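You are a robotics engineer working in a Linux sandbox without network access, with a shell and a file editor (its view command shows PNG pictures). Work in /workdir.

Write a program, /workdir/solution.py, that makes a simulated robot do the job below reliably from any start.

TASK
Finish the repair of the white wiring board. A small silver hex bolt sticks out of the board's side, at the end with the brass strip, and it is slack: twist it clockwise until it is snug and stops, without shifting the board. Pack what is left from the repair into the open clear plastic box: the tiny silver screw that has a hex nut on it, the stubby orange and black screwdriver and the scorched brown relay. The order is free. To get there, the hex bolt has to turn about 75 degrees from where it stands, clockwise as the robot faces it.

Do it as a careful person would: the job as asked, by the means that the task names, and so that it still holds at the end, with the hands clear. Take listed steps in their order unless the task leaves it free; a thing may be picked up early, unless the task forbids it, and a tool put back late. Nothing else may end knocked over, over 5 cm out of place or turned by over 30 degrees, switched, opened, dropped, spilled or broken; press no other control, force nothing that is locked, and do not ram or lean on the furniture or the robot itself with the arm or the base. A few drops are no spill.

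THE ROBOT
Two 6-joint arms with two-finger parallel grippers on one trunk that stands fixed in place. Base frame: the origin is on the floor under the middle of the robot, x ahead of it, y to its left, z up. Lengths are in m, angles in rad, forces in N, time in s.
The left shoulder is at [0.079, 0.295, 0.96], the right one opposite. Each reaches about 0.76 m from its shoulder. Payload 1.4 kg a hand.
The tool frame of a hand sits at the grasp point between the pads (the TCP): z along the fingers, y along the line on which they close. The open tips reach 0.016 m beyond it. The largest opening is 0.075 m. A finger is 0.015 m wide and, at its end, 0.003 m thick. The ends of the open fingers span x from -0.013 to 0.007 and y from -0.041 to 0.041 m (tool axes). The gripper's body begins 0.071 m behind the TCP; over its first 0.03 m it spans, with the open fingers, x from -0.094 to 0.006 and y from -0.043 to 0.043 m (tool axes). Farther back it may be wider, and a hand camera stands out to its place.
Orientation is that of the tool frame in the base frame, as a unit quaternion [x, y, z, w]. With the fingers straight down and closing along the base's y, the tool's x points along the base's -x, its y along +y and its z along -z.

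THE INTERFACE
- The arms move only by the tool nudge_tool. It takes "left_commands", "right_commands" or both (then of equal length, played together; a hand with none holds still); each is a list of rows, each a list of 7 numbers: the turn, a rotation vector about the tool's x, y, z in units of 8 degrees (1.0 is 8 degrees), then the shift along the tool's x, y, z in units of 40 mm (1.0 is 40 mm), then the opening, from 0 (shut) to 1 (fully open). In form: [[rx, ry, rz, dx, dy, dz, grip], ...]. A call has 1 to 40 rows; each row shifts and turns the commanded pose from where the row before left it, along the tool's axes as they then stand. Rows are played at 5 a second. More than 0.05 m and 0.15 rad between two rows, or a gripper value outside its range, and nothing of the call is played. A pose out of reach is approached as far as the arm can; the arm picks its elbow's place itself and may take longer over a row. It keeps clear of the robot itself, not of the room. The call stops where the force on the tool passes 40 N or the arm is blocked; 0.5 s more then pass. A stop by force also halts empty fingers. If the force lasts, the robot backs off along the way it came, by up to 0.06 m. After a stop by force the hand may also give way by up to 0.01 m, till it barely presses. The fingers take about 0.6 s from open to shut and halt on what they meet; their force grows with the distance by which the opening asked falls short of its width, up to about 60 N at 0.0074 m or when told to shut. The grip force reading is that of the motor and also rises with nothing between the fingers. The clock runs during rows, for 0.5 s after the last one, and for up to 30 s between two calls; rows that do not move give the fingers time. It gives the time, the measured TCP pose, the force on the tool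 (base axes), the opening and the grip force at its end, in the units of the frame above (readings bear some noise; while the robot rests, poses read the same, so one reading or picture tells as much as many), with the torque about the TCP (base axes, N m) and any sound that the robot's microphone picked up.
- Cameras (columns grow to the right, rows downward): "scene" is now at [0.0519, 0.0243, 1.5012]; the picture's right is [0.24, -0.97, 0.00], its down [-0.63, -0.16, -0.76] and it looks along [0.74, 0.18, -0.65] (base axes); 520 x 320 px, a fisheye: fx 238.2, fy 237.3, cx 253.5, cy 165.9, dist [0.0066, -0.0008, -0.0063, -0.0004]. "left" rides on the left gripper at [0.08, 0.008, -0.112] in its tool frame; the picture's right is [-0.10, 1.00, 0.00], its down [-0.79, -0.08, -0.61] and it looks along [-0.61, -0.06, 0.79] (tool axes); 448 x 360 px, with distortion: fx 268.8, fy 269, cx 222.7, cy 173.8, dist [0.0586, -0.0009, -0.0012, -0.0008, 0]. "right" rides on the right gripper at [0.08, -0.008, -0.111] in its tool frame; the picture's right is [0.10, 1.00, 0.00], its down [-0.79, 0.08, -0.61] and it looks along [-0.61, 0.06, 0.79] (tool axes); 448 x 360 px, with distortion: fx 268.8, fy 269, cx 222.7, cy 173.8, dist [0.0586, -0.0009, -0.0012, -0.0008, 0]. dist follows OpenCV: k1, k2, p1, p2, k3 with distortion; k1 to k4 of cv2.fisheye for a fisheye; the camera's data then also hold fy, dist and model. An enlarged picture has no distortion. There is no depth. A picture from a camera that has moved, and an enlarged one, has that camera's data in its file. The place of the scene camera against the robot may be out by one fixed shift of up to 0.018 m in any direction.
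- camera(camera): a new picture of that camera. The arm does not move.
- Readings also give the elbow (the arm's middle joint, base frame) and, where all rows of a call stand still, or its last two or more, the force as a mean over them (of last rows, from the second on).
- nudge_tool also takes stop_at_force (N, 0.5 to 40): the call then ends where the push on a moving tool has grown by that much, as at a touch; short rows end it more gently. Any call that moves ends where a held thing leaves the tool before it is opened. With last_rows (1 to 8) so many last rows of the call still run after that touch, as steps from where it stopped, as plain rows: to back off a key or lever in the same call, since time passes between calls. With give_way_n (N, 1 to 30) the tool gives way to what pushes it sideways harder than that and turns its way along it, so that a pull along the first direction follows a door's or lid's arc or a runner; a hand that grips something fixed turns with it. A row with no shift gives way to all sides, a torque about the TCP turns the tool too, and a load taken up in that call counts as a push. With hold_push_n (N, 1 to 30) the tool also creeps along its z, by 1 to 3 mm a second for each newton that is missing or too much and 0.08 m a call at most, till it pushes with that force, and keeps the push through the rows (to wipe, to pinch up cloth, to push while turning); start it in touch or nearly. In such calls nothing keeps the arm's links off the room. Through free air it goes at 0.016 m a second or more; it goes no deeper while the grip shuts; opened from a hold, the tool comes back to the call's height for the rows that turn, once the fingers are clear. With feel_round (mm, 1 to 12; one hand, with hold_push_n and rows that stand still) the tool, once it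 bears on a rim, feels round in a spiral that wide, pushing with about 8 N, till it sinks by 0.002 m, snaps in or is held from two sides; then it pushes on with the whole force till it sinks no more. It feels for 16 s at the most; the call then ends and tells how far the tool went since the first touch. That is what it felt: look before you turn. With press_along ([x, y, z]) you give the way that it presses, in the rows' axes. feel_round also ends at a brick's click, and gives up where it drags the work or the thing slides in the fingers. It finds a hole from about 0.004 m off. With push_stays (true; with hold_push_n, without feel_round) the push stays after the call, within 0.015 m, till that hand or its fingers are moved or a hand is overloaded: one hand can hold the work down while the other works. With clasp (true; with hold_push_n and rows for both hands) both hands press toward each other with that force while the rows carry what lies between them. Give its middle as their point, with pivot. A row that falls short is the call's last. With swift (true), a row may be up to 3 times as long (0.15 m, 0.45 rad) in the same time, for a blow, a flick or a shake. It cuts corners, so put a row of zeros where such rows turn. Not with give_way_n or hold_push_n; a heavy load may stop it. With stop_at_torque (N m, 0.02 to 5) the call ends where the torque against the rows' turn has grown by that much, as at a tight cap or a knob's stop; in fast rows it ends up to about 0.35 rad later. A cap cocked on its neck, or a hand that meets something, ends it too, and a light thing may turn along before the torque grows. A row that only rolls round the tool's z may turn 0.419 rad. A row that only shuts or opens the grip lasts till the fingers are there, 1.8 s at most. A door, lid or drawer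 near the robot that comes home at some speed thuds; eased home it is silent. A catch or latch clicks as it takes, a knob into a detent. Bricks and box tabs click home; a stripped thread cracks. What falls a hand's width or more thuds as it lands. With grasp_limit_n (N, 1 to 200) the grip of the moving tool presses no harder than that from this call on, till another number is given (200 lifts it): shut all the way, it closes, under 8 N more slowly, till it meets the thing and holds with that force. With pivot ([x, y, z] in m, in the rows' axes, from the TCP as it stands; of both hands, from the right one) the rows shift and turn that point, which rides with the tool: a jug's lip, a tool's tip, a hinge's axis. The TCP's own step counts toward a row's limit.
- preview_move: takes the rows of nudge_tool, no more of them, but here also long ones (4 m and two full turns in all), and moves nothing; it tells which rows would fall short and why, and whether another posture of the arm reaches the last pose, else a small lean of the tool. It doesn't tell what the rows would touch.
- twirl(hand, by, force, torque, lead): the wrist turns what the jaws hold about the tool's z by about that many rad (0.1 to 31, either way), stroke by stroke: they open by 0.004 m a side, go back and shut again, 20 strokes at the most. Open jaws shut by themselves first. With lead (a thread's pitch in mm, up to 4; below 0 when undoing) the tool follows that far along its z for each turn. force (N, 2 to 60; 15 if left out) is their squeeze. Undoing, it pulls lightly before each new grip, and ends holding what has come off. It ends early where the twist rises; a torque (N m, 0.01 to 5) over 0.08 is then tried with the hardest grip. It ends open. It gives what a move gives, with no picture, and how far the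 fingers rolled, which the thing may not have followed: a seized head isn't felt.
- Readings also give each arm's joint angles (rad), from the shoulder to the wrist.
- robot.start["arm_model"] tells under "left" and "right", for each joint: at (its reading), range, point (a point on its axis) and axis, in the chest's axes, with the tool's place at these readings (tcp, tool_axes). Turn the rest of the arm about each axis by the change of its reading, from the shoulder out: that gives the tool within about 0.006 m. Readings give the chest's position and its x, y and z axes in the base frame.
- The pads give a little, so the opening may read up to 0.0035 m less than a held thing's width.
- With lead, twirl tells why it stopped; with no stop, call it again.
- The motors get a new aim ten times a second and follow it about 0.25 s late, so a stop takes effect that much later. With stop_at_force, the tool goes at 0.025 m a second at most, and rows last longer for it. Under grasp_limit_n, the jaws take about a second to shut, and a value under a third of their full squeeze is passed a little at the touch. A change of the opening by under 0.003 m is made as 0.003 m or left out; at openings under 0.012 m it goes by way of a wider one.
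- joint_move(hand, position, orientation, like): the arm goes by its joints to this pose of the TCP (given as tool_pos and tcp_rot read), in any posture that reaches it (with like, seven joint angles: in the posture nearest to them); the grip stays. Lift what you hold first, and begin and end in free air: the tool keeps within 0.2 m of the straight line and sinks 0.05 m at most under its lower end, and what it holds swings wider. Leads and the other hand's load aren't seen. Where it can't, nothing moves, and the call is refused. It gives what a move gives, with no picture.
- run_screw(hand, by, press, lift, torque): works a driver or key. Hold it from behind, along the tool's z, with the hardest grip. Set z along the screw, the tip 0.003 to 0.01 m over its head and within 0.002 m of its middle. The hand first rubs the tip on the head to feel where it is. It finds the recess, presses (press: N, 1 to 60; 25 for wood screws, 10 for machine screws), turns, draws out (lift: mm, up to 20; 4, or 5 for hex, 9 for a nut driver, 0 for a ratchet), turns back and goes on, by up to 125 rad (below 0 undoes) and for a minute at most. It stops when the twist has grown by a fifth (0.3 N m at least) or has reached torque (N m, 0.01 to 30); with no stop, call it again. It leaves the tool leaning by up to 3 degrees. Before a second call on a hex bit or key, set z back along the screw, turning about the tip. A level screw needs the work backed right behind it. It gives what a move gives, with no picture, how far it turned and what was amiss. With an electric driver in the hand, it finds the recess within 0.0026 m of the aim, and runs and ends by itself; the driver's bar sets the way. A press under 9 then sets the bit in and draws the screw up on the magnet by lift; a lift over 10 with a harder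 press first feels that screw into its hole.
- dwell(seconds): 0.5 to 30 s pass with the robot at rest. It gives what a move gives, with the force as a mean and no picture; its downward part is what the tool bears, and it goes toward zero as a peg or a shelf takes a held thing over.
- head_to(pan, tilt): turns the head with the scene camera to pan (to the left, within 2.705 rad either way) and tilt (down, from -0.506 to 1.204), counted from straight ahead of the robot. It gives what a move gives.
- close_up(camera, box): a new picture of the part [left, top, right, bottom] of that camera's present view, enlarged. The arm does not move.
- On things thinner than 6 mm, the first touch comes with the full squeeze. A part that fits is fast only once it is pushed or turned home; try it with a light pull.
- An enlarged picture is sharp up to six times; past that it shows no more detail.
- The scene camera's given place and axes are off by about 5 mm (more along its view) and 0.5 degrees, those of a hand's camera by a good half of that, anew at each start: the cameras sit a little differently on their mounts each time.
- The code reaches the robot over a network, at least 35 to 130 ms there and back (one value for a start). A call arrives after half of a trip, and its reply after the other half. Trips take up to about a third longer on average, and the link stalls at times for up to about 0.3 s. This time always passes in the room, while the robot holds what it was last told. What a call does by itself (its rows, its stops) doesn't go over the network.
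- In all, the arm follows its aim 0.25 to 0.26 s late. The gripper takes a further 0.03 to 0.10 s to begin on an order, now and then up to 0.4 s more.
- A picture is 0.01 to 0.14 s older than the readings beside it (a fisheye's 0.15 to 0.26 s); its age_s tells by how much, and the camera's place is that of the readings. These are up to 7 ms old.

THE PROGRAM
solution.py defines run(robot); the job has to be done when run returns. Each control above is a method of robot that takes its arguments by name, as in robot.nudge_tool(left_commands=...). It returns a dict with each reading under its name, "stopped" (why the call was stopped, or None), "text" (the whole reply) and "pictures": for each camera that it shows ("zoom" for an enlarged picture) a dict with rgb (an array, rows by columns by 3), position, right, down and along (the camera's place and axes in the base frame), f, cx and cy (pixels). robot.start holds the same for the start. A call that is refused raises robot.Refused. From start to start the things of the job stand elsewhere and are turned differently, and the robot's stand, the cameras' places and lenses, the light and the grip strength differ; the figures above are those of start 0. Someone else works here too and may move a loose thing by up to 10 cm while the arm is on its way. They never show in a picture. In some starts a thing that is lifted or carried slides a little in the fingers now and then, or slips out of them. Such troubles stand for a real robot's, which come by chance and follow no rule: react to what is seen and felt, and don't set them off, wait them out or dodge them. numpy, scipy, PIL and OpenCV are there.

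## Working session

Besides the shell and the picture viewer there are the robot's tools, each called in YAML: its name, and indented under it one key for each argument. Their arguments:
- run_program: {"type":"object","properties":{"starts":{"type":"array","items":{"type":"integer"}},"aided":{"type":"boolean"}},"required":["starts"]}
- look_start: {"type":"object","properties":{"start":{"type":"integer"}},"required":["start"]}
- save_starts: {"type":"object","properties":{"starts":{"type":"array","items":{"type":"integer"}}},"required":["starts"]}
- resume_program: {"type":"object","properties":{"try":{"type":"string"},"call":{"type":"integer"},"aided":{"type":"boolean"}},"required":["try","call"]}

Start 0 reads:
time: 0.0
left_tool_pos: [0.3262, 0.2222, 0.9572]
left_tcp_rot: [0.002, 1.0, 0.001, 0.002]
left_force: [-0.1, 0.0, 0.0]
left_wrist_torque: [0.01, 0.01, 0.0]
left_grip_width: 0.075
left_grasp_force: 0.0
left_joint angles: [0.248, 0.182, 0.0, 1.716, 1.241, 1.574, 0.244]
left_elbow: [0.1262, 0.283, 1.22]
right_tool_pos: [0.3176, -0.1013, 0.9576]
right_tcp_rot: [-0.001, 1.0, 0.005, 0.002]
right_force: [0.1, 0.4, 0.3]
right_wrist_torque: [0.07, 0.0, -0.03]
right_grip_width: 0.075
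right_grasp_force: 0.0
right_joint angles: [0.579, 0.337, 0.0, 1.52, 1.278, 1.564, 0.578]
right_elbow: [0.1502, -0.241, 1.209]
chest position: [-0.0002, 0.0001, 0.96]
chest axes: [[1.0, 0.0, 0.0], [0.0, 1.0, 0.0], [0.0, 0.0, 1.0]]
head pan, tilt: [0.244, 0.71]
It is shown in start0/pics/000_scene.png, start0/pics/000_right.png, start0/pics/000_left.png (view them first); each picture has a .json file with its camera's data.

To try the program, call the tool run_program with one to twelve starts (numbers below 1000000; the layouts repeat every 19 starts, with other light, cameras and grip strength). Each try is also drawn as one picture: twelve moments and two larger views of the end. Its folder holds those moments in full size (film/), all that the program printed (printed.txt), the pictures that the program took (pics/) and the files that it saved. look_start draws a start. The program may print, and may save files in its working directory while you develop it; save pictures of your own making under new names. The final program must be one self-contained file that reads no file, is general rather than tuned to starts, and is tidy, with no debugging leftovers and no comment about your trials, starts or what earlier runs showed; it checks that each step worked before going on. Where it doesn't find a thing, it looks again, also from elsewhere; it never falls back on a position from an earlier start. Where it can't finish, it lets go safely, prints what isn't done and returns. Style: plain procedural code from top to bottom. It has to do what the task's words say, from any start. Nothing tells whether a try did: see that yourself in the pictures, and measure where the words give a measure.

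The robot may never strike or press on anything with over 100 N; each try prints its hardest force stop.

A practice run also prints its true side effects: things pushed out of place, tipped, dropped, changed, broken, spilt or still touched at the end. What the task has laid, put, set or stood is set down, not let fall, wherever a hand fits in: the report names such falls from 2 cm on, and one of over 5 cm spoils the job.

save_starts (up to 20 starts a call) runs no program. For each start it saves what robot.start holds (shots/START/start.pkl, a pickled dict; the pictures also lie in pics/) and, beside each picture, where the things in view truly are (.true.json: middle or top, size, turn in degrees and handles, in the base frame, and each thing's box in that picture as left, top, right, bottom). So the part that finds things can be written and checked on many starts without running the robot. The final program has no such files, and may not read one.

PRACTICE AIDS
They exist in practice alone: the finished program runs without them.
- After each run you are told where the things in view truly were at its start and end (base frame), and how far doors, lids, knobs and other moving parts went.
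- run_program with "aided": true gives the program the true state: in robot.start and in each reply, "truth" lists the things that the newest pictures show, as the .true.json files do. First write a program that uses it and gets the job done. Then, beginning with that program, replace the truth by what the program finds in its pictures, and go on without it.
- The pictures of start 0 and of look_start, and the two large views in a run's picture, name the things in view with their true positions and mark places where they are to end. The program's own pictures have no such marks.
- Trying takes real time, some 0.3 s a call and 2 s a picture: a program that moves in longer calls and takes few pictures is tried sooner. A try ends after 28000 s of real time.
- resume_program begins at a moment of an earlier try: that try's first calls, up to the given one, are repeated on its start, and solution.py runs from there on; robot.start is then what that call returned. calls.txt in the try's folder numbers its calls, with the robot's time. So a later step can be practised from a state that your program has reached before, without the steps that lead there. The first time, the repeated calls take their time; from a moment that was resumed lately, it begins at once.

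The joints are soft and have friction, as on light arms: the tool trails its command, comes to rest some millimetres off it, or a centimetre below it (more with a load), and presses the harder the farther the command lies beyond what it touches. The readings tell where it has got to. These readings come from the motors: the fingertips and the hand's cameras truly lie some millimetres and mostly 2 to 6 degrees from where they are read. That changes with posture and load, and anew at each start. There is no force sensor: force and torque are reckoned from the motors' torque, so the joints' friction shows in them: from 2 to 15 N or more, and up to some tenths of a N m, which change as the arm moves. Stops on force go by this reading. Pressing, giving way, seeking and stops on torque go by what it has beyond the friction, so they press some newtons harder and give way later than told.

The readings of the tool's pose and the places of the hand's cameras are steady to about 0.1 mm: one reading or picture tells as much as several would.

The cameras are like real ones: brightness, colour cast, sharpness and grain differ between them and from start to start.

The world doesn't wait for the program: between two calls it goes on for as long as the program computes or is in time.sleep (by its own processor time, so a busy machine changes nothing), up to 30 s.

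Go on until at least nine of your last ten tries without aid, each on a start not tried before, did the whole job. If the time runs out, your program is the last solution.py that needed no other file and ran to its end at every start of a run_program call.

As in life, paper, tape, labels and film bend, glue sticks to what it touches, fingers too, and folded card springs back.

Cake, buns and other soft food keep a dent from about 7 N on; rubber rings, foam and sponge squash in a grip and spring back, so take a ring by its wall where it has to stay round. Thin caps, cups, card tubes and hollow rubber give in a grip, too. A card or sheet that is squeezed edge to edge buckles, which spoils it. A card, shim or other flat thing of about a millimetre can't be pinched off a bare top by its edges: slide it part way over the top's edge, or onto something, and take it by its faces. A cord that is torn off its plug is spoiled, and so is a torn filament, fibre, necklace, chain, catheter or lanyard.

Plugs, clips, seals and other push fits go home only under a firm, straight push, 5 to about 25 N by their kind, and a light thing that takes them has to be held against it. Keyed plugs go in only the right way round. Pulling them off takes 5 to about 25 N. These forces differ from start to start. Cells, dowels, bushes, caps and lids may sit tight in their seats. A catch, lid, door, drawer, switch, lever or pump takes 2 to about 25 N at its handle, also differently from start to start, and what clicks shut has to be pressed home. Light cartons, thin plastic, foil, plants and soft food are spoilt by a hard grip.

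```bash
cd /workdir; ls -laR . | head -50; cat start0/pics/*.json; nproc; python3 -c "import cv2, scipy, numpy; print(cv2.__version__, scipy.__version__, numpy.__version__)"; pip list 2>/dev/null
```

```text
.:
total 16
drwxr-xr-x  4 agent agent 4096 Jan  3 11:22 .
drwxr-xr-x 22 root  root  4096 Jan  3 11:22 ..
drwxr-xr-x  2 agent agent 4096 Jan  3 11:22 pics
drwxr-xr-x  3 agent agent 4096 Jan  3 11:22 start0

./pics:
total 8
drwxr-xr-x 2 agent agent 4096 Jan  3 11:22 .
drwxr-xr-x 4 agent agent 4096 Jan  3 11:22 ..

./start0:
total 12
drwxr-xr-x 3 agent agent 4096 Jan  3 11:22 .
drwxr-xr-x 4 agent agent 4096 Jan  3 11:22 ..
drwxr-xr-x 2 agent agent 4096 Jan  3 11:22 pics

./start0/pics:
total 764
drwxr-xr-x 2 agent agent   4096 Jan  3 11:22 .
drwxr-xr-x 3 agent agent   4096 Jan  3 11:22 ..
-rw-r--r-- 1 agent agent    278 Jan  1  1970 000_left.json
-rw-r--r-- 1 agent agent 231071 Jan  1  1970 000_left.png
-rw-r--r-- 1 agent agent    279 Jan  1  1970 000_right.json
-rw-r--r-- 1 agent agent 271828 Jan  1  1970 000_right.png
-rw-r--r-- 1 agent agent    275 Jan  1  1970 000_scene.json
-rw-r--r-- 1 agent agent 250452 Jan  1  1970 000_scene.png
{"position": [0.2453, 0.2296, 1.0684], "right": [0.1013, 0.9948, 0.002], "down": [0.7852, -0.0812, 0.6139], "along": [0.6109, -0.0607, -0.7894], "f": 268.8, "cx": 222.7, "cy": 173.8, "fy": 269.0, "dist": [0.0586, -0.0009, -0.0012, -0.0008, 0], "model": "radial", "age_s": 0.101}{"position": [0.2368, -0.1106, 1.0677], "right": [-0.0982, 0.9951, 0.0103], "down": [0.7852, 0.0711, 0.6152], "along": [0.6114, 0.0685, -0.7884], "f": 268.8, "cx": 222.7, "cy": 173.8, "fy": 269.0, "dist": [0.0586, -0.0009, -0.0012, -0.0008, 0], "model": "radial", "age_s": 0.101}{"position": [0.0519, 0.0243, 1.5012], "right": [0.2414, -0.9704, 0.0], "down": [-0.6332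, -0.1575, -0.7578], "along": [0.7353, 0.183, -0.6525], "f": 238.2, "cx": 253.5, "cy": 165.9, "fy": 237.3, "dist": [0.0066, -0.0008, -0.0063, -0.0004], "model": "fisheye", "age_s": 0.168}2
4.12.0 1.16.1 2.3.5
```

View /workdir/start0/pics/000_scene.png

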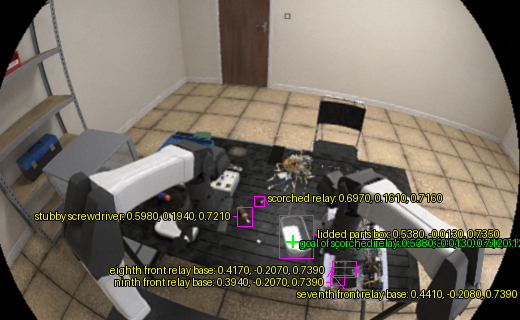

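View /workdir/start0/pics/000_right.png

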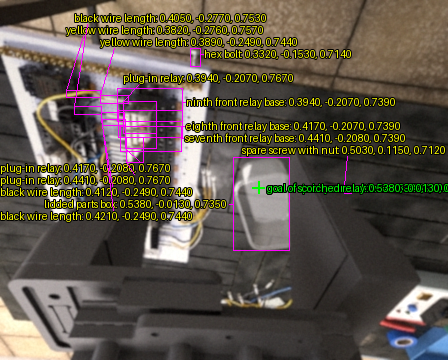

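View /workdir/start0/pics/000_left.png

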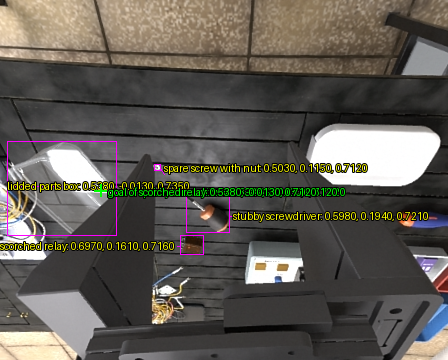

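save_starts:
  starts: [0,1,2,3,4,5,6,7,8,9,10,11,12,13,14,15,16,17,18]

```text
shots/0: start.pkl, pics/000_scene.true.json, pics/000_right.true.json, pics/000_left.true.json
shots/1: start.pkl, pics/000_scene.true.json, pics/000_right.true.json, pics/000_left.true.json
shots/2: start.pkl, pics/000_scene.true.json, pics/000_right.true.json, pics/000_left.true.json
shots/3: start.pkl, pics/000_scene.true.json, pics/000_right.true.json, pics/000_left.true.json
shots/4: start.pkl, pics/000_scene.true.json, pics/000_right.true.json, pics/000_left.true.json
shots/5: start.pkl, pics/000_scene.true.json, pics/000_right.true.json, pics/000_left.true.json
shots/6: start.pkl, pics/000_scene.true.json, pics/000_right.true.json, pics/000_left.true.json
shots/7: start.pkl, pics/000_scene.true.json, pics/000_right.true.json, pics/000_left.true.json
shots/8: start.pkl, pics/000_scene.true.json, pics/000_right.true.json, pics/000_left.true.json
shots/9: start.pkl, pics/000_scene.true.json, pics/000_right.true.json, pics/000_left.true.json
shots/10: start.pkl, pics/000_scene.true.json, pics/000_right.true.json, pics/000_left.true.json
shots/11: start.pkl, pics/000_scene.true.json, pics/000_right.true.json, pics/000_left.true.json
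shots/12: start.pkl, pics/000_scene.true.json, pics/000_right.true.json, pics/000_left.true.json
shots/13: start.pkl, pics/000_scene.true.json, pics/000_right.true.json, pics/000_left.true.json
shots/14: start.pkl, pics/000_scene.true.json, pics/000_right.true.json, pics/000_left.true.json
shots/15: start.pkl, pics/000_scene.true.json, pics/000_right.true.json, pics/000_left.true.json
shots/16: start.pkl, pics/000_scene.true.json, pics/000_right.true.json, pics/000_left.true.json
shots/17: start.pkl, pics/000_scene.true.json, pics/000_right.true.json, pics/000_left.true.json
shots/18: start.pkl, pics/000_scene.true.json, pics/000_right.true.json, pics/000_left.true.json
```

```bash
cd /workdir; ls shots/0 shots/0/pics; cat shots/0/pics/000_scene.true.json; echo; cat shots/0/pics/000_right.true.json; echo; python3 -c "
import pickle
d=pickle.load(open('shots/0/start.pkl','rb'))
for k,v in d.items():
    if k=='pictures':
        for c,p in v.items():
            print(c,{kk:(vv if kk!='rgb' else vv.shape) for kk,vv in p.items()})
    else: print(k,repr(v))
"
```

```text
shots/0:
pics
start.pkl

shots/0/pics:
000_left.json
000_left.png
000_left.true.json
000_right.json
000_right.png
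000_right.true.json
000_scene.json
000_scene.png
000_scene.true.json
{"time_s": 0.0, "things": [{"name": "hex bolt", "centre": [0.332, -0.153, 0.714], "moves": "turns", "axis": [-1.0, 0.02, 0.0], "pivot": [0.342, -0.153, 0.714], "now": 75.0, "shut_open": [0.0, 1800.0]}, {"name": "spare screw with nut", "centre": [0.503, 0.115, 0.712], "size": [0.01, 0.01, 0.014], "yaw": 46.0, "tilt": 1, "foot_top_z": [0.705, 0.719]}, {"name": "lidded parts box", "centre": [0.538, -0.013, 0.735], "size": [0.162, 0.09, 0.061], "yaw": -157.0, "tilt": 0, "foot_top_z": [0.705, 0.766], "box": [279, 215, 313, 258]}, {"name": "stubby screwdriver", "centre": [0.598, 0.194, 0.721], "size": [0.095, 0.036, 0.033], "yaw": -131.0, "tilt": 0, "foot_top_z": [0.705, 0.738], "handles": [[0.615, 0.214, 0.721]], "box": [237, 207, 252, 226]}, {"name": "scorched relay", "centre": [0.697, 0.161, 0.716], "size": [0.022, 0.028, 0.042], "yaw": 68.0, "tilt": 90, "foot_top_z": [0.705, 0.726], "box": [254, 196, 264, 206]}, {"name": "plug-in relay", "centre": [0.394, -0.207, 0.767], "size": [0.022, 0.028, 0.042], "yaw": 179.0, "tilt": 0, "foot_top_z": [0.746, 0.788]}, {"name": "plug-in relay", "centre": [0.417, -0.208, 0.767], "size": [0.022, 0.028, 0.042], "yaw": 179.0, "tilt": 0, "foot_top_z": [0.746, 0.788]}, {"name": "plug-in relay", "centre": [0.441, -0.208, 0.767], "size": [0.022, 0.028, 0.042], "yaw": 179.0, "tilt": 0, "foot_top_z": [0.746, 0.788]}, {"name": "ninth front relay base", "centre": [0.394, -0.207, 0.739], "moves": "slides", "axis": [-1.0, 0.02, 0.0], "now": 0.0, "shut_open": [0.0, 0.0], "box": [330, 275, 344, 285]}, {"name": "eighth front relay base", "centre": [0.417, -0.207, 0.739], "moves": "slides", "axis": [-1.0, 0.02, 0.0], "now": 0.0, "shut_open": [0.0, 0.0], "box": [331, 267, 355, 277]}, {"name":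 "yellow wire length", "centre": [0.389, -0.249, 0.744], "moves": "turns", "axis": [0.68, -0.73, 0.0], "pivot": [0.387, -0.264, 0.746], "now": -0.0, "shut_open": [0.0, 110.0]}, {"name": "seventh front relay base", "centre": [0.441, -0.208, 0.739], "moves": "slides", "axis": [-1.0, 0.02, 0.0], "now": 0.0, "shut_open": [0.0, 0.0], "box": [332, 261, 356, 275]}, {"name": "yellow wire length", "centre": [0.382, -0.276, 0.757], "moves": "turns", "axis": [0.97, 0.25, 0.0], "pivot": [0.384, -0.293, 0.765], "now": 0.0, "shut_open": [0.0, 110.0]}, {"name": "black wire length", "centre": [0.412, -0.249, 0.744], "moves": "turns", "axis": [0.94, -0.34, 0.0], "pivot": [0.411, -0.265, 0.745], "now": -0.1, "shut_open": [0.0, 110.0]}, {"name": "black wire length", "centre": [0.421, -0.249, 0.744], "moves": "turns", "axis": [0.85, 0.53, 0.0], "pivot": [0.422, -0.265, 0.744], "now": -0.0, "shut_open": [0.0, 110.0]}, {"name": "black wire length", "centre": [0.405, -0.277, 0.753], "moves": "turns", "axis": [1.0, -0.07, 0.0], "pivot": [0.4, -0.29, 0.759], "now": -0.0, "shut_open": [0.0, 110.0]}]}
{"time_s": 0.0, "things": [{"name": "hex bolt", "centre": [0.332, -0.153, 0.714], "moves": "turns", "axis": [-1.0, 0.02, 0.0], "pivot": [0.342, -0.153, 0.714], "now": 75.0, "shut_open": [0.0, 1800.0], "box": [190, 48, 200, 66]}, {"name": "spare screw with nut", "centre": [0.503, 0.115, 0.712], "size": [0.01, 0.01, 0.014], "yaw": 46.0, "tilt": 1, "foot_top_z": [0.705, 0.719], "box": [344, 186, 351, 193]}, {"name": "lidded parts box", "centre": [0.538, -0.013, 0.735], "size": [0.162, 0.09, 0.061], "yaw": -157.0, "tilt": 0, "foot_top_z": [0.705, 0.766], "box": [233, 157, 289, 250]}, {"name": "stubby screwdriver", "centre": [0.598, 0.194, 0.721], "size": [0.095, 0.036, 0.033], "yaw": -131.0, "tilt": 0, "foot_top_z":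 [0.705, 0.738], "handles": [[0.615, 0.214, 0.721]]}, {"name": "scorched relay", "centre": [0.697, 0.161, 0.716], "size": [0.022, 0.028, 0.042], "yaw": 68.0, "tilt": 90, "foot_top_z": [0.705, 0.726]}, {"name": "plug-in relay", "centre": [0.394, -0.207, 0.767], "size": [0.022, 0.028, 0.042], "yaw": 179.0, "tilt": 0, "foot_top_z": [0.746, 0.788], "box": [123, 101, 156, 133]}, {"name": "plug-in relay", "centre": [0.417, -0.208, 0.767], "size": [0.022, 0.028, 0.042], "yaw": 179.0, "tilt": 0, "foot_top_z": [0.746, 0.788], "box": [125, 121, 156, 148]}, {"name": "plug-in relay", "centre": [0.441, -0.208, 0.767], "size": [0.022, 0.028, 0.042], "yaw": 179.0, "tilt": 0, "foot_top_z": [0.746, 0.788], "box": [126, 137, 143, 162]}, {"name": "ninth front relay base", "centre": [0.394, -0.207, 0.739], "moves": "slides", "axis": [-1.0, 0.02, 0.0], "now": 0.0, "shut_open": [0.0, 0.0], "box": [117, 88, 182, 121]}, {"name": "eighth front relay base", "centre": [0.417, -0.207, 0.739], "moves": "slides", "axis": [-1.0, 0.02, 0.0], "now": 0.0, "shut_open": [0.0, 0.0], "box": [118, 110, 182, 137]}, {"name": "yellow wire length", "centre": [0.389, -0.249, 0.744], "moves": "turns", "axis": [0.68, -0.73, 0.0], "pivot": [0.387, -0.264, 0.746], "now": -0.0, "shut_open": [0.0, 110.0], "box": [100, 95, 128, 103]}, {"name": "seventh front relay base", "centre": [0.441, -0.208, 0.739], "moves": "slides", "axis": [-1.0, 0.02, 0.0], "now": 0.0, "shut_open": [0.0, 0.0], "box": [120, 126, 181, 151]}, {"name": "yellow wire length", "centre": [0.382, -0.276, 0.757], "moves": "turns", "axis": [0.97, 0.25, 0.0], "pivot": [0.384, -0.293, 0.765], "now": 0.0, "shut_open": [0.0, 110.0], "box": [66, 90, 100, 97]}, {"name": "black wire length", "centre": [0.412, -0.249, 0.744], "moves": "turns", "axis": [0.94, -0.34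, 0.0], "pivot": [0.411, -0.265, 0.745], "now": -0.1, "shut_open": [0.0, 110.0], "box": [101, 112, 124, 119]}, {"name": "black wire length", "centre": [0.421, -0.249, 0.744], "moves": "turns", "axis": [0.85, 0.53, 0.0], "pivot": [0.422, -0.265, 0.744], "now": -0.0, "shut_open": [0.0, 110.0], "box": [102, 119, 125, 125]}, {"name": "black wire length", "centre": [0.405, -0.277, 0.753], "moves": "turns", "axis": [1.0, -0.07, 0.0], "pivot": [0.4, -0.29, 0.759], "now": -0.0, "shut_open": [0.0, 110.0], "box": [74, 106, 101, 114]}]}
stopped None
text 'time: 0.0\nleft_tool_pos: [0.3262, 0.2222, 0.9572]\nleft_tcp_rot: [0.002, 1.0, 0.001, 0.002]\nleft_force: [-0.1, 0.0, 0.0]\nleft_wrist_torque: [0.01, 0.01, 0.0]\nleft_grip_width: 0.075\nleft_grasp_force: 0.0\nleft_joint angles: [0.248, 0.182, 0.0, 1.716, 1.241, 1.574, 0.244]\nleft_elbow: [0.1262, 0.283, 1.22]\nright_tool_pos: [0.3176, -0.1013, 0.9576]\nright_tcp_rot: [-0.001, 1.0, 0.005, 0.002]\nright_force: [0.1, 0.4, 0.3]\nright_wrist_torque: [0.07, 0.0, -0.03]\nright_grip_width: 0.075\nright_grasp_force: 0.0\nright_joint angles: [0.579, 0.337, 0.0, 1.52, 1.278, 1.564, 0.578]\nright_elbow: [0.1502, -0.241, 1.209]\nchest position: [-0.0002, 0.0001, 0.96]\nchest axes: [[1.0, 0.0, 0.0], [0.0, 1.0, 0.0], [0.0, 0.0, 1.0]]\nhead pan, tilt: [0.244, 0.71]'
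time 0.0
left_tool_pos [0.3262, 0.2222, 0.9572]
left_tcp_rot [0.002, 1.0, 0.001, 0.002]
left_force [-0.1, 0.0, 0.0]
left_wrist_torque [0.01, 0.01, 0.0]
left_grip_width 0.075
left_grasp_force 0.0
left_joint angles [0.248, 0.182, 0.0, 1.716, 1.241, 1.574, 0.244]
left_elbow [0.1262, 0.283, 1.22]
right_tool_pos [0.3176, -0.1013, 0.9576]
right_tcp_rot [-0.001, 1.0, 0.005, 0.002]
right_force [0.1, 0.4, 0.3]
right_wrist_torque [0.07, 0.0, -0.03]
right_grip_width 0.075
right_grasp_force 0.0
right_joint angles [0.579, 0.337, 0.0, 1.52, 1.278, 1.564, 0.578]
right_elbow [0.1502, -0.241, 1.209]
chest position [-0.0002, 0.0001, 0.96]
chest axes [[1.0, 0.0, 0.0], [0.0, 1.0, 0.0], [0.0, 0.0, 1.0]]
head pan, tilt [0.244, 0.71]
scene {'position': array([0.0519, 0.0243, 1.5012]), 'right': array([ 0.2414, -0.9704,  0.    ]), 'down': array([-0.6332, -0.1575, -0.7578]), 'along': array([ 0.7353,  0.183 , -0.6525]), 'f': 238.2, 'cx': 253.5, 'cy': 165.9, 'fy': 237.3, 'dist': array([ 0.0066, -0.0008, -0.0063, -0.0004]), 'model': 'fisheye', 'age_s': 0.168, 'rgb': (320, 520, 3)}
right {'position': array([ 0.2368, -0.1106,  1.0677]), 'right': array([-0.0982,  0.9951,  0.0103]), 'down': array([0.7852, 0.0711, 0.6152]), 'along': array([ 0.6114,  0.0685, -0.7884]), 'f': 268.8, 'cx': 222.7, 'cy': 173.8, 'fy': 269.0, 'dist': array([ 0.0586, -0.0009, -0.0012, -0.0008,  0.    ]), 'model': 'radial', 'age_s': 0.101, 'rgb': (360, 448, 3)}
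left {'position': array([0.2453, 0.2296, 1.0684]), 'right': array([0.1013, 0.9948, 0.002 ]), 'down': array([ 0.7852, -0.0812,  0.6139]), 'along': array([ 0.6109, -0.0607, -0.7894]), 'f': 268.8, 'cx': 222.7, 'cy': 173.8, 'fy': 269.0, 'dist': array([ 0.0586, -0.0009, -0.0012, -0.0008,  0.    ]), 'model': 'radial', 'age_s': 0.101, 'rgb': (360, 448, 3)}
arm_model {'left': {'at': [0.24801, 0.18204, 0.0, 1.71636, 1.24041, 1.57376, 0.2447], 'range': [[-2.58309, 3.01942], [-1.53589, 2.05949], [0.0, 0.0], [0.03491, 3.05433], [-1.53589, 1.53589], [0.03491, 3.10669], [-2.05949, 2.05949]], 'point': [[0.06, 0.3, -0.0409], [0.0794, 0.2951, 0.0], [0.0794, 0.2951, 0.0], [0.1257, 0.2833, 0.2596], [0.3693, 0.2217, 0.2376], [0.4078, 0.2119, 0.1637], [0.3696, 0.2217, 0.1283]], 'axis': [[0.0, 0.0, -1.0], [0.2455, 0.9694, 0.0], [0.0, 0.0, 0.0], [0.2455, 0.9694, 0.0], [0.2455, 0.9694, 0.0], [0.9694, -0.2455, 0.0027], [-0.0034, -0.0021, 1.0]], 'slides': [False, False, False, False, False, False, False], 'tcp': [0.3261, 0.2221, -0.0028], 'tool_axes': [[-1.0, 0.0033, -0.0033], [0.0033, 1.0, 0.0022], [0.0034, 0.0021, -1.0]]}, 'right': {'at': [0.57927, 0.33615, 0.0, 1.51966, 1.27688, 1.56347, 0.57823], 'range': [[-2.58309, 3.01942], [-1.53589, 2.05949], [0.0, 0.0], [0.03491, 3.05433], [-1.53589, 1.53589], [0.03491, 3.10669], [-2.05949, 2.05949]], 'point': [[0.06, -0.3, -0.0409], [0.0767, -0.289, 0.0], [0.0767, -0.289, 0.0], [0.1496, -0.2414, 0.2492], [0.3605, -0.1034, 0.2379], [0.3941, -0.0815, 0.1642], [0.3612, -0.1027, 0.1286]], 'axis': [[0.0, 0.0, 1.0], [-0.5474, 0.8369, 0.0], [0.0, 0.0, 0.0], [-0.5474, 0.8369, 0.0], [-0.5474, 0.8369, 0.0], [-0.8369, -0.5474, -0.0088], [0.0034, 0.0109, -0.9999]], 'slides': [False, False, False, False, False, False, False], 'tcp': [0.3176, -0.1013, -0.0025], 'tool_axes':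 [[-1.0, -0.0011, -0.0034], [-0.0011, 0.9999, 0.0109], [0.0034, 0.0109, -0.9999]]}}
```

```bash
cd /workdir; cat > /tmp/t1.py <<'E'
import json,pickle,glob
import numpy as np
for s in range(19):
    th={}
    for c in ['scene','left','right']:
        for t in json.load(open(f'shots/{s}/pics/000_{c}.true.json'))['things']:
            th.setdefault(t['name'],t)
    d=pickle.load(open(f'shots/{s}/start.pkl','rb'))
    print(s, d['chest position'], d['head pan, tilt'], d['left_tool_pos'], d['right_tool_pos'])
    for n,t in th.items():
        if 'wire' in n or 'base' in n or 'plug-in' in n: continue
        print('   ',n,{k:v for k,v in t.items() if k not in('name','box','moves','shut_open')})
E
python3 /tmp/t1.py
```

```text
0 [-0.0002, 0.0001, 0.96] [0.244, 0.71] [0.3262, 0.2222, 0.9572] [0.3176, -0.1013, 0.9576]
    hex bolt {'centre': [0.332, -0.153, 0.714], 'axis': [-1.0, 0.02, 0.0], 'pivot': [0.342, -0.153, 0.714], 'now': 75.0}
    spare screw with nut {'centre': [0.503, 0.115, 0.712], 'size': [0.01, 0.01, 0.014], 'yaw': 46.0, 'tilt': 1, 'foot_top_z': [0.705, 0.719]}
    lidded parts box {'centre': [0.538, -0.013, 0.735], 'size': [0.162, 0.09, 0.061], 'yaw': -157.0, 'tilt': 0, 'foot_top_z': [0.705, 0.766]}
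    stubby screwdriver {'centre': [0.598, 0.194, 0.721], 'size': [0.095, 0.036, 0.033], 'yaw': -131.0, 'tilt': 0, 'foot_top_z': [0.705, 0.738], 'handles': [[0.615, 0.214, 0.721]]}
    scorched relay {'centre': [0.697, 0.161, 0.716], 'size': [0.022, 0.028, 0.042], 'yaw': 68.0, 'tilt': 90, 'foot_top_z': [0.705, 0.726]}
1 [-0.0, -0.0002, 0.96] [0.052, 1.103] [0.3325, 0.2135, 0.9566] [0.3236, -0.0834, 0.9571]
    hex bolt {'centre': [0.307, -0.17, 0.714], 'axis': [-1.0, 0.07, 0.0], 'pivot': [0.317, -0.171, 0.714], 'now': 75.0}
    spare screw with nut {'centre': [0.506, 0.192, 0.712], 'size': [0.01, 0.01, 0.014], 'yaw': -177.0, 'tilt': 1, 'foot_top_z': [0.705, 0.719]}
    lidded parts box {'centre': [0.51, -0.037, 0.735], 'size': [0.162, 0.09, 0.061], 'yaw': -173.0, 'tilt': 0, 'foot_top_z': [0.705, 0.766]}
    stubby screwdriver {'centre': [0.577, 0.149, 0.721], 'size': [0.095, 0.036, 0.033], 'yaw': -151.0, 'tilt': 0, 'foot_top_z': [0.705, 0.738], 'handles': [[0.599, 0.161, 0.721]]}
    scorched relay {'centre': [0.687, 0.126, 0.716], 'size': [0.022, 0.028, 0.042], 'yaw': 65.0, 'tilt': 90, 'foot_top_z': [0.705, 0.726]}
2 [0.0001, 0.0, 0.9601] [0.15, 0.862] [0.3246, 0.0877, 0.9579] [0.346, -0.1894, 0.9571]
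    hex bolt {'centre': [0.326, -0.23, 0.714], 'axis': [-1.0, 0.08, 0.0], 'pivot': [0.336, -0.231, 0.714], 'now': 75.0}
    spare screw with nut {'centre': [0.531, 0.093, 0.712], 'size': [0.01, 0.01, 0.014], 'yaw': -87.0, 'tilt': 1, 'foot_top_z': [0.705, 0.719]}
    lidded parts box {'centre': [0.579, -0.11, 0.735], 'size': [0.162, 0.09, 0.061], 'yaw': 167.0, 'tilt': 0, 'foot_top_z': [0.705, 0.766]}
    stubby screwdriver {'centre': [0.607, 0.041, 0.721], 'size': [0.095, 0.036, 0.033], 'yaw': -141.0, 'tilt': 0, 'foot_top_z': [0.705, 0.738], 'handles': [[0.628, 0.057, 0.721]]}
    scorched relay {'centre': [0.711, 0.06, 0.716], 'size': [0.022, 0.028, 0.042], 'yaw': 64.0, 'tilt': 90, 'foot_top_z': [0.705, 0.726]}
3 [-0.0001, 0.0001, 0.9599] [0.744, 1.101] [0.2866, 0.3448, 0.9562] [0.3161, -0.3476, 0.953]
    hex bolt {'centre': [0.398, 0.091, 0.714], 'axis': [-0.76, -0.65, 0.0], 'pivot': [0.405, 0.097, 0.714], 'now': 75.0}
    spare screw with nut {'centre': [0.257, 0.462, 0.712], 'size': [0.01, 0.01, 0.014], 'yaw': 79.0, 'tilt': 1, 'foot_top_z': [0.705, 0.719]}
    lidded parts box {'centre': [0.449, 0.331, 0.735], 'size': [0.162, 0.09, 0.061], 'yaw': -168.0, 'tilt': 0, 'foot_top_z': [0.705, 0.766]}
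    stubby screwdriver {'centre': [0.36, 0.506, 0.721], 'size': [0.095, 0.036, 0.033], 'yaw': 162.0, 'tilt': 0, 'foot_top_z': [0.705, 0.738], 'handles': [[0.384, 0.498, 0.721]]}
    scorched relay {'centre': [0.465, 0.567, 0.716], 'size': [0.022, 0.028, 0.042], 'yaw': 109.0, 'tilt': 90, 'foot_top_z': [0.705, 0.726]}
4 [0.0, -0.0, 0.9601] [0.339, 0.93] [0.2398, 0.3746, 0.9563] [0.3163, -0.3473, 0.9537]
    hex bolt {'centre': [0.429, 0.055, 0.714], 'axis': [-0.77, -0.64, 0.0], 'pivot': [0.436, 0.061, 0.714], 'now': 75.0}
    spare screw with nut {'centre': [0.318, 0.464, 0.712], 'size': [0.01, 0.01, 0.014], 'yaw': 90.0, 'tilt': 1, 'foot_top_z': [0.705, 0.719]}
    lidded parts box {'centre': [0.496, 0.338, 0.735], 'size': [0.162, 0.09, 0.061], 'yaw': 86.0, 'tilt': 0, 'foot_top_z': [0.705, 0.766]}
    stubby screwdriver {'centre': [0.402, 0.545, 0.721], 'size': [0.095, 0.036, 0.033], 'yaw': 123.0, 'tilt': 0, 'foot_top_z': [0.705, 0.738], 'handles': [[0.416, 0.523, 0.721]]}
    scorched relay {'centre': [0.5, 0.531, 0.716], 'size': [0.022, 0.028, 0.042], 'yaw': 109.0, 'tilt': 90, 'foot_top_z': [0.705, 0.726]}
    lid {'centre': [0.144, 0.593, 0.723], 'size': [0.17, 0.098, 0.017], 'yaw': 130.0, 'tilt': 0, 'foot_top_z': [0.715, 0.732]}
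    right brass pad {'centre': [0.423, 0.651, 0.749], 'axis': [-0.64, 0.77, 0.0], 'now': 0.0}
    left brass pad {'centre': [0.395, 0.684, 0.749], 'axis': [-0.64, 0.77, 0.0], 'now': 0.0}
    relay tester {'centre': [0.402, 0.729, 0.726], 'size': [0.19, 0.124, 0.042], 'yaw': 130.0, 'tilt': 0, 'foot_top_z': [0.705, 0.747]}
5 [0.0001, 0.0001, 0.9601] [-0.517, 0.969] [0.2908, 0.1634, 1.0008] [0.3194, -0.0935, 0.9572]
    hex bolt {'centre': [0.345, -0.166, 0.714], 'axis': [-1.0, -0.01, 0.0], 'pivot': [0.354, -0.166, 0.714], 'now': 75.0}
    spare screw with nut {'centre': [0.475, 0.204, 0.712], 'size': [0.01, 0.01, 0.014], 'yaw': -69.0, 'tilt': 1, 'foot_top_z': [0.705, 0.719]}
    lidded parts box {'centre': [0.573, 0.063, 0.735], 'size': [0.162, 0.09, 0.061], 'yaw': 111.0, 'tilt': 0, 'foot_top_z': [0.705, 0.766]}
    stubby screwdriver {'centre': [0.593, 0.225, 0.721], 'size': [0.095, 0.036, 0.033], 'yaw': 101.0, 'tilt': 0, 'foot_top_z': [0.705, 0.738], 'handles': [[0.598, 0.2, 0.721]]}
    scorched relay {'centre': [0.7, 0.159, 0.716], 'size': [0.022, 0.028, 0.042], 'yaw': 70.0, 'tilt': 90, 'foot_top_z': [0.705, 0.726]}
6 [-0.0002, 0.0001, 0.9599] [0.176, 1.201] [0.3079, 0.1241, 0.9575] [0.3198, -0.0909, 0.9572]
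    hex bolt {'centre': [0.353, -0.212, 0.714], 'axis': [-1.0, -0.04, 0.0], 'pivot': [0.363, -0.211, 0.714], 'now': 75.0}
    spare screw with nut {'centre': [0.507, 0.155, 0.712], 'size': [0.01, 0.01, 0.014], 'yaw': -83.0, 'tilt': 1, 'foot_top_z': [0.705, 0.719]}
    lidded parts box {'centre': [0.584, -0.034, 0.735], 'size': [0.162, 0.09, 0.061], 'yaw': 136.0, 'tilt': 0, 'foot_top_z': [0.705, 0.766]}
    stubby screwdriver {'centre': [0.623, 0.137, 0.721], 'size': [0.095, 0.036, 0.033], 'yaw': -123.0, 'tilt': 0, 'foot_top_z': [0.705, 0.738], 'handles': [[0.637, 0.158, 0.721]]}
    scorched relay {'centre': [0.699, 0.123, 0.716], 'size': [0.022, 0.028, 0.042], 'yaw': 71.0, 'tilt': 90, 'foot_top_z': [0.705, 0.726]}
7 [-0.0001, -0.0001, 0.9599] [1.056, 1.201] [0.2859, 0.3655, 0.9564] [0.2711, 0.036, 0.9574]
    hex bolt {'centre': [0.334, 0.091, 0.714], 'axis': [-0.71, -0.7, 0.0], 'pivot': [0.341, 0.098, 0.714], 'now': 75.0}
    spare screw with nut {'centre': [0.245, 0.367, 0.712], 'size': [0.01, 0.01, 0.014], 'yaw': -176.0, 'tilt': 1, 'foot_top_z': [0.705, 0.719]}
    lidded parts box {'centre': [0.369, 0.403, 0.735], 'size': [0.162, 0.09, 0.061], 'yaw': -32.0, 'tilt': 0, 'foot_top_z': [0.705, 0.766]}
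    stubby screwdriver {'centre': [0.279, 0.541, 0.721], 'size': [0.095, 0.036, 0.033], 'yaw': -123.0, 'tilt': 0, 'foot_top_z': [0.705, 0.738], 'handles': [[0.293, 0.563, 0.721]]}
    scorched relay {'centre': [0.366, 0.571, 0.716], 'size': [0.022, 0.028, 0.042], 'yaw': 113.0, 'tilt': 90, 'foot_top_z': [0.705, 0.726]}
8 [0.0001, -0.0, 0.9599] [0.166, 0.846] [0.3404, 0.1984, 0.9573] [0.3157, -0.1045, 0.9838]
    hex bolt {'centre': [0.307, -0.147, 0.714], 'axis': [-1.0, -0.03, 0.0], 'pivot': [0.317, -0.147, 0.714], 'now': 75.0}
    spare screw with nut {'centre': [0.453, 0.172, 0.712], 'size': [0.01, 0.01, 0.014], 'yaw': -98.0, 'tilt': 1, 'foot_top_z': [0.705, 0.719]}
    lidded parts box {'centre': [0.521, 0.018, 0.735], 'size': [0.162, 0.09, 0.061], 'yaw': 96.0, 'tilt': 0, 'foot_top_z': [0.705, 0.766]}
    stubby screwdriver {'centre': [0.528, 0.234, 0.721], 'size': [0.095, 0.036, 0.033], 'yaw': 153.0, 'tilt': 0, 'foot_top_z': [0.705, 0.738], 'handles': [[0.551, 0.222, 0.721]]}
    scorched relay {'centre': [0.658, 0.183, 0.716], 'size': [0.022, 0.028, 0.042], 'yaw': 70.0, 'tilt': 90, 'foot_top_z': [0.705, 0.726]}
9 [0.0, -0.0, 0.9599] [0.724, 1.138] [0.3315, 0.3619, 0.9928] [0.2726, 0.0051, 0.9576]
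    hex bolt {'centre': [0.341, 0.035, 0.714], 'axis': [-0.78, -0.63, 0.0], 'pivot': [0.348, 0.041, 0.714], 'now': 75.0}
    lidded parts box {'centre': [0.417, 0.264, 0.735], 'size': [0.162, 0.09, 0.061], 'yaw': -144.0, 'tilt': 0, 'foot_top_z': [0.705, 0.766]}
    stubby screwdriver {'centre': [0.399, 0.379, 0.721], 'size': [0.095, 0.036, 0.033], 'yaw': 46.0, 'tilt': 0, 'foot_top_z': [0.705, 0.738], 'handles': [[0.381, 0.36, 0.721]]}
    scorched relay {'centre': [0.419, 0.51, 0.716], 'size': [0.022, 0.028, 0.042], 'yaw': 108.0, 'tilt': 90, 'foot_top_z': [0.705, 0.726]}
10 [-0.0002, 0.0001, 0.96] [1.22, 1.201] [0.2958, 0.3137, 0.9567] [0.2732, 0.0119, 0.9573]
    hex bolt {'centre': [0.343, 0.141, 0.714], 'axis': [-0.69, -0.72, 0.0], 'pivot': [0.349, 0.148, 0.714], 'now': 75.0}
    lidded parts box {'centre': [0.352, 0.428, 0.735], 'size': [0.162, 0.09, 0.061], 'yaw': 40.0, 'tilt': 0, 'foot_top_z': [0.705, 0.766]}
    scorched relay {'centre': [0.36, 0.622, 0.716], 'size': [0.022, 0.028, 0.042], 'yaw': 115.0, 'tilt': 90, 'foot_top_z': [0.705, 0.726]}
11 [-0.0, 0.0001, 0.9599] [-0.654, 1.073] [0.2907, 0.1661, 1.0103] [0.2661, -0.4624, 0.9848]
    hex bolt {'centre': [0.589, -0.327, 0.714], 'axis': [-0.68, -0.74, 0.0], 'pivot': [0.596, -0.32, 0.714], 'now': 75.0}
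    spare screw with nut {'centre': [0.423, 0.064, 0.712], 'size': [0.01, 0.01, 0.014], 'yaw': 154.0, 'tilt': 1, 'foot_top_z': [0.705, 0.719]}
    lidded parts box {'centre': [0.533, -0.001, 0.735], 'size': [0.162, 0.09, 0.061], 'yaw': 75.0, 'tilt': 0, 'foot_top_z': [0.705, 0.766]}
    stubby screwdriver {'centre': [0.482, 0.141, 0.721], 'size': [0.095, 0.036, 0.033], 'yaw': 54.0, 'tilt': 0, 'foot_top_z': [0.705, 0.738], 'handles': [[0.467, 0.12, 0.721]]}
    scorched relay {'centre': [0.596, 0.154, 0.716], 'size': [0.022, 0.028, 0.042], 'yaw': 116.0, 'tilt': 90, 'foot_top_z': [0.705, 0.726]}
    lid {'centre': [0.235, 0.168, 0.723], 'size': [0.17, 0.098, 0.017], 'yaw': 137.0, 'tilt': 0, 'foot_top_z': [0.715, 0.732]}
    tester dial {'centre': [0.402, 0.356, 0.757], 'handles': [[0.402, 0.356, 0.76]], 'axis': [0.0, 0.0, -1.0], 'pivot': [0.402, 0.356, 0.747], 'now': 0.0}
    left brass pad {'centre': [0.471, 0.292, 0.749], 'axis': [-0.74, 0.68, 0.0], 'now': 0.0}
    right brass pad {'centre': [0.503, 0.263, 0.749], 'axis': [-0.74, 0.68, 0.0], 'now': 0.0}
    cross-head screwdriver {'centre': [0.181, 0.394, 0.719], 'size': [0.175, 0.029, 0.029], 'yaw': 137.0, 'tilt': 0, 'foot_top_z': [0.705, 0.734]}
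    test button {'centre': [0.5, 0.32, 0.752], 'handles': [[0.5, 0.32, 0.757]], 'axis': [0.0, 0.0, -1.0], 'now': -0.0}
    nine volt battery {'centre': [0.451, 0.406, 0.773], 'size': [0.026, 0.017, 0.048], 'yaw': 137.0, 'tilt': 0, 'foot_top_z': [0.749, 0.797]}
    relay tester {'centre': [0.472, 0.338, 0.726], 'size': [0.19, 0.124, 0.042], 'yaw': 137.0, 'tilt': 0, 'foot_top_z': [0.705, 0.747]}
    battery holder {'centre': [0.451, 0.406, 0.753], 'axis': [-0.74, 0.68, 0.0], 'now': 0.0}
12 [0.0001, 0.0, 0.96] [0.682, 1.201] [0.3193, 0.2308, 1.0175] [0.3171, -0.0985, 0.9574]
    hex bolt {'centre': [0.318, -0.166, 0.714], 'axis': [-1.0, -0.1, 0.0], 'pivot': [0.327, -0.165, 0.714], 'now': 75.0}
    spare screw with nut {'centre': [0.44, 0.239, 0.712], 'size': [0.01, 0.01, 0.014], 'yaw': 149.0, 'tilt': 1, 'foot_top_z': [0.705, 0.719]}
    lidded parts box {'centre': [0.536, 0.018, 0.735], 'size': [0.162, 0.09, 0.061], 'yaw': -93.0, 'tilt': 0, 'foot_top_z': [0.705, 0.766]}
    stubby screwdriver {'centre': [0.533, 0.21, 0.721], 'size': [0.095, 0.036, 0.033], 'yaw': -102.0, 'tilt': 0, 'foot_top_z': [0.705, 0.738], 'handles': [[0.538, 0.236, 0.721]]}
    scorched relay {'centre': [0.645, 0.188, 0.716], 'size': [0.022, 0.028, 0.042], 'yaw': 74.0, 'tilt': 90, 'foot_top_z': [0.705, 0.726]}
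13 [0.0, -0.0001, 0.96] [1.351, 0.747] [0.2711, 0.3567, 0.9801] [0.2717, 0.0099, 0.9573]
    hex bolt {'centre': [0.339, 0.098, 0.714], 'axis': [-0.73, -0.69, 0.0], 'pivot': [0.346, 0.104, 0.714], 'now': 75.0}
    spare screw with nut {'centre': [0.212, 0.466, 0.712], 'size': [0.01, 0.01, 0.014], 'yaw': 27.0, 'tilt': 1, 'foot_top_z': [0.705, 0.719]}
    lidded parts box {'centre': [0.351, 0.392, 0.735], 'size': [0.162, 0.09, 0.061], 'yaw': 38.0, 'tilt': 0, 'foot_top_z': [0.705, 0.766]}
    stubby screwdriver {'centre': [0.267, 0.55, 0.721], 'size': [0.095, 0.036, 0.033], 'yaw': -36.0, 'tilt': 0, 'foot_top_z': [0.705, 0.738], 'handles': [[0.246, 0.566, 0.721]]}
    scorched relay {'centre': [0.381, 0.578, 0.716], 'size': [0.022, 0.028, 0.042], 'yaw': 112.0, 'tilt': 90, 'foot_top_z': [0.705, 0.726]}
14 [0.0002, 0.0, 0.96] [0.757, 1.201] [0.3169, 0.4451, 0.9896] [0.2718, 0.0077, 0.9575]
    hex bolt {'centre': [0.328, 0.18, 0.714], 'axis': [-0.62, -0.79, 0.0], 'pivot': [0.334, 0.187, 0.714], 'now': 75.0}
    lidded parts box {'centre': [0.325, 0.43, 0.735], 'size': [0.162, 0.09, 0.061], 'yaw': 133.0, 'tilt': 0, 'foot_top_z': [0.705, 0.766]}
    scorched relay {'centre': [0.298, 0.66, 0.716], 'size': [0.022, 0.028, 0.042], 'yaw': 121.0, 'tilt': 90, 'foot_top_z': [0.705, 0.726]}
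15 [-0.0001, -0.0, 0.96] [0.487, 1.201] [0.3425, 0.3561, 0.957] [0.2697, 0.0271, 0.9574]
    hex bolt {'centre': [0.327, 0.113, 0.714], 'axis': [-0.65, -0.76, 0.0], 'pivot': [0.334, 0.12, 0.714], 'now': 75.0}
    lidded parts box {'centre': [0.345, 0.427, 0.735], 'size': [0.162, 0.09, 0.061], 'yaw': -124.0, 'tilt': 0, 'foot_top_z': [0.705, 0.766]}
    scorched relay {'centre': [0.316, 0.595, 0.716], 'size': [0.022, 0.028, 0.042], 'yaw': 119.0, 'tilt': 90, 'foot_top_z': [0.705, 0.726]}
16 [-0.0, 0.0001, 0.9601] [-0.108, 0.66] [0.3313, 0.2165, 0.9568] [0.281, -0.4361, 0.9541]
    hex bolt {'centre': [0.639, -0.236, 0.714], 'axis': [-0.76, -0.65, 0.0], 'pivot': [0.647, -0.23, 0.714], 'now': 75.0}
    spare screw with nut {'centre': [0.497, 0.158, 0.712], 'size': [0.01, 0.01, 0.014], 'yaw': -174.0, 'tilt': 1, 'foot_top_z': [0.705, 0.719]}
    lidded parts box {'centre': [0.657, 0.04, 0.735], 'size': [0.162, 0.09, 0.061], 'yaw': 33.0, 'tilt': 0, 'foot_top_z': [0.705, 0.766]}
    stubby screwdriver {'centre': [0.64, 0.191, 0.721], 'size': [0.095, 0.036, 0.033], 'yaw': -139.0, 'tilt': 0, 'foot_top_z': [0.705, 0.738], 'handles': [[0.659, 0.208, 0.721]]}
    scorched relay {'centre': [0.703, 0.241, 0.716], 'size': [0.022, 0.028, 0.042], 'yaw': 110.0, 'tilt': 90, 'foot_top_z': [0.705, 0.726]}
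    lid {'centre': [0.346, 0.298, 0.723], 'size': [0.17, 0.098, 0.017], 'yaw': 131.0, 'tilt': 0, 'foot_top_z': [0.715, 0.732]}
    cross-head screwdriver {'centre': [0.32, 0.529, 0.719], 'size': [0.175, 0.029, 0.029], 'yaw': 131.0, 'tilt': 0, 'foot_top_z': [0.705, 0.734]}
    tester dial {'centre': [0.534, 0.464, 0.757], 'handles': [[0.534, 0.464, 0.76]], 'axis': [0.0, 0.0, -1.0], 'pivot': [0.534, 0.464, 0.747], 'now': 0.0}
    relay tester {'centre': [0.602, 0.438, 0.726], 'size': [0.19, 0.124, 0.042], 'yaw': 131.0, 'tilt': 0, 'foot_top_z': [0.705, 0.747]}
    nine volt battery {'centre': [0.589, 0.508, 0.773], 'size': [0.026, 0.017, 0.048], 'yaw': 131.0, 'tilt': 0, 'foot_top_z': [0.749, 0.797]}
    battery holder {'centre': [0.589, 0.508, 0.753], 'axis': [-0.65, 0.76, 0.0], 'now': 0.0}
17 [0.0001, -0.0001, 0.9599] [0.801, 0.648] [0.2823, 0.3095, 0.956] [0.3157, -0.3476, 0.9529]
    hex bolt {'centre': [0.376, 0.093, 0.714], 'axis': [-0.69, -0.72, 0.0], 'pivot': [0.382, 0.1, 0.714], 'now': 75.0}
    spare screw with nut {'centre': [0.282, 0.425, 0.712], 'size': [0.01, 0.01, 0.014], 'yaw': -160.0, 'tilt': 1, 'foot_top_z': [0.705, 0.719]}
    lidded parts box {'centre': [0.413, 0.351, 0.735], 'size': [0.162, 0.09, 0.061], 'yaw': 8.0, 'tilt': 0, 'foot_top_z': [0.705, 0.766]}
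    stubby screwdriver {'centre': [0.31, 0.523, 0.721], 'size': [0.095, 0.036, 0.033], 'yaw': -1.0, 'tilt': 0, 'foot_top_z': [0.705, 0.738], 'handles': [[0.284, 0.524, 0.721]]}
    scorched relay {'centre': [0.394, 0.574, 0.716], 'size': [0.022, 0.028, 0.042], 'yaw': 115.0, 'tilt': 90, 'foot_top_z': [0.705, 0.726]}
18 [-0.0001, 0.0, 0.9599] [-0.026, 1.201] [0.3195, 0.2289, 0.9562] [0.2934, -0.414, 0.956]
    spare screw with nut {'centre': [0.403, 0.16, 0.712], 'size': [0.01, 0.01, 0.014], 'yaw': -69.0, 'tilt': 1, 'foot_top_z': [0.705, 0.719]}
    lidded parts box {'centre': [0.552, 0.1, 0.735], 'size': [0.162, 0.09, 0.061], 'yaw': -137.0, 'tilt': 0, 'foot_top_z': [0.705, 0.766]}
    stubby screwdriver {'centre': [0.463, 0.282, 0.721], 'size': [0.095, 0.036, 0.033], 'yaw': 124.0, 'tilt': 0, 'foot_top_z': [0.705, 0.738], 'handles': [[0.477, 0.261, 0.721]]}
    scorched relay {'centre': [0.603, 0.266, 0.716], 'size': [0.022, 0.028, 0.042], 'yaw': 114.0, 'tilt': 90, 'foot_top_z': [0.705, 0.726]}
    lid {'centre': [0.243, 0.296, 0.723], 'size': [0.17, 0.098, 0.017], 'yaw': 135.0, 'tilt': 0, 'foot_top_z': [0.715, 0.732]}
    left brass pad {'centre': [0.484, 0.41, 0.749], 'axis': [-0.71, 0.71, 0.0], 'now': 0.0}
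    tester dial {'centre': [0.418, 0.476, 0.757], 'handles': [[0.418, 0.476, 0.76]], 'axis': [0.0, 0.0, -1.0], 'pivot': [0.418, 0.476, 0.747], 'now': 0.0}
    test button {'centre': [0.515, 0.436, 0.752], 'handles': [[0.515, 0.436, 0.757]], 'axis': [0.0, 0.0, -1.0], 'now': -0.0}
    relay tester {'centre': [0.487, 0.455, 0.726], 'size': [0.19, 0.124, 0.042], 'yaw': 135.0, 'tilt': 0, 'foot_top_z': [0.705, 0.747]}
    cross-head screwdriver {'centre': [0.199, 0.524, 0.719], 'size': [0.175, 0.029, 0.029], 'yaw': 135.0, 'tilt': 0, 'foot_top_z': [0.705, 0.734]}
    nine volt battery {'centre': [0.469, 0.524, 0.773], 'size': [0.026, 0.017, 0.048], 'yaw': 135.0, 'tilt': 0, 'foot_top_z': [0.749, 0.797]}
    battery holder {'centre': [0.469, 0.524, 0.753], 'axis': [-0.71, 0.71, 0.0], 'now': 0.0}
```

```bash
cd /workdir; mkdir -p v; cat > /tmp/t2.py <<'E'
import pickle,cv2
import numpy as np
for part,ss in enumerate([range(0,6),range(6,12),range(12,19)]):
    ims=[]
    for s in ss:
        d=pickle.load(open(f'shots/{s}/start.pkl','rb'))
        im=d['pictures']['scene']['rgb'][:,:,::-1].copy()
        im=cv2.resize(im[100:320,100:440],None,fx=2.2,fy=2.2,interpolation=cv2.INTER_CUBIC)
        cv2.putText(im,str(s),(5,25),0,1,(0,255,255),2)
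        ims.append(im)
    if len(ims)%2: ims.append(ims[0]*0)
    cv2.imwrite(f'v/scene{part}.png',np.vstack([np.hstack(ims[i:i+2]) for i in range(0,len(ims),2)]))
E
python3 /tmp/t2.py
```

```text
(no output)
```

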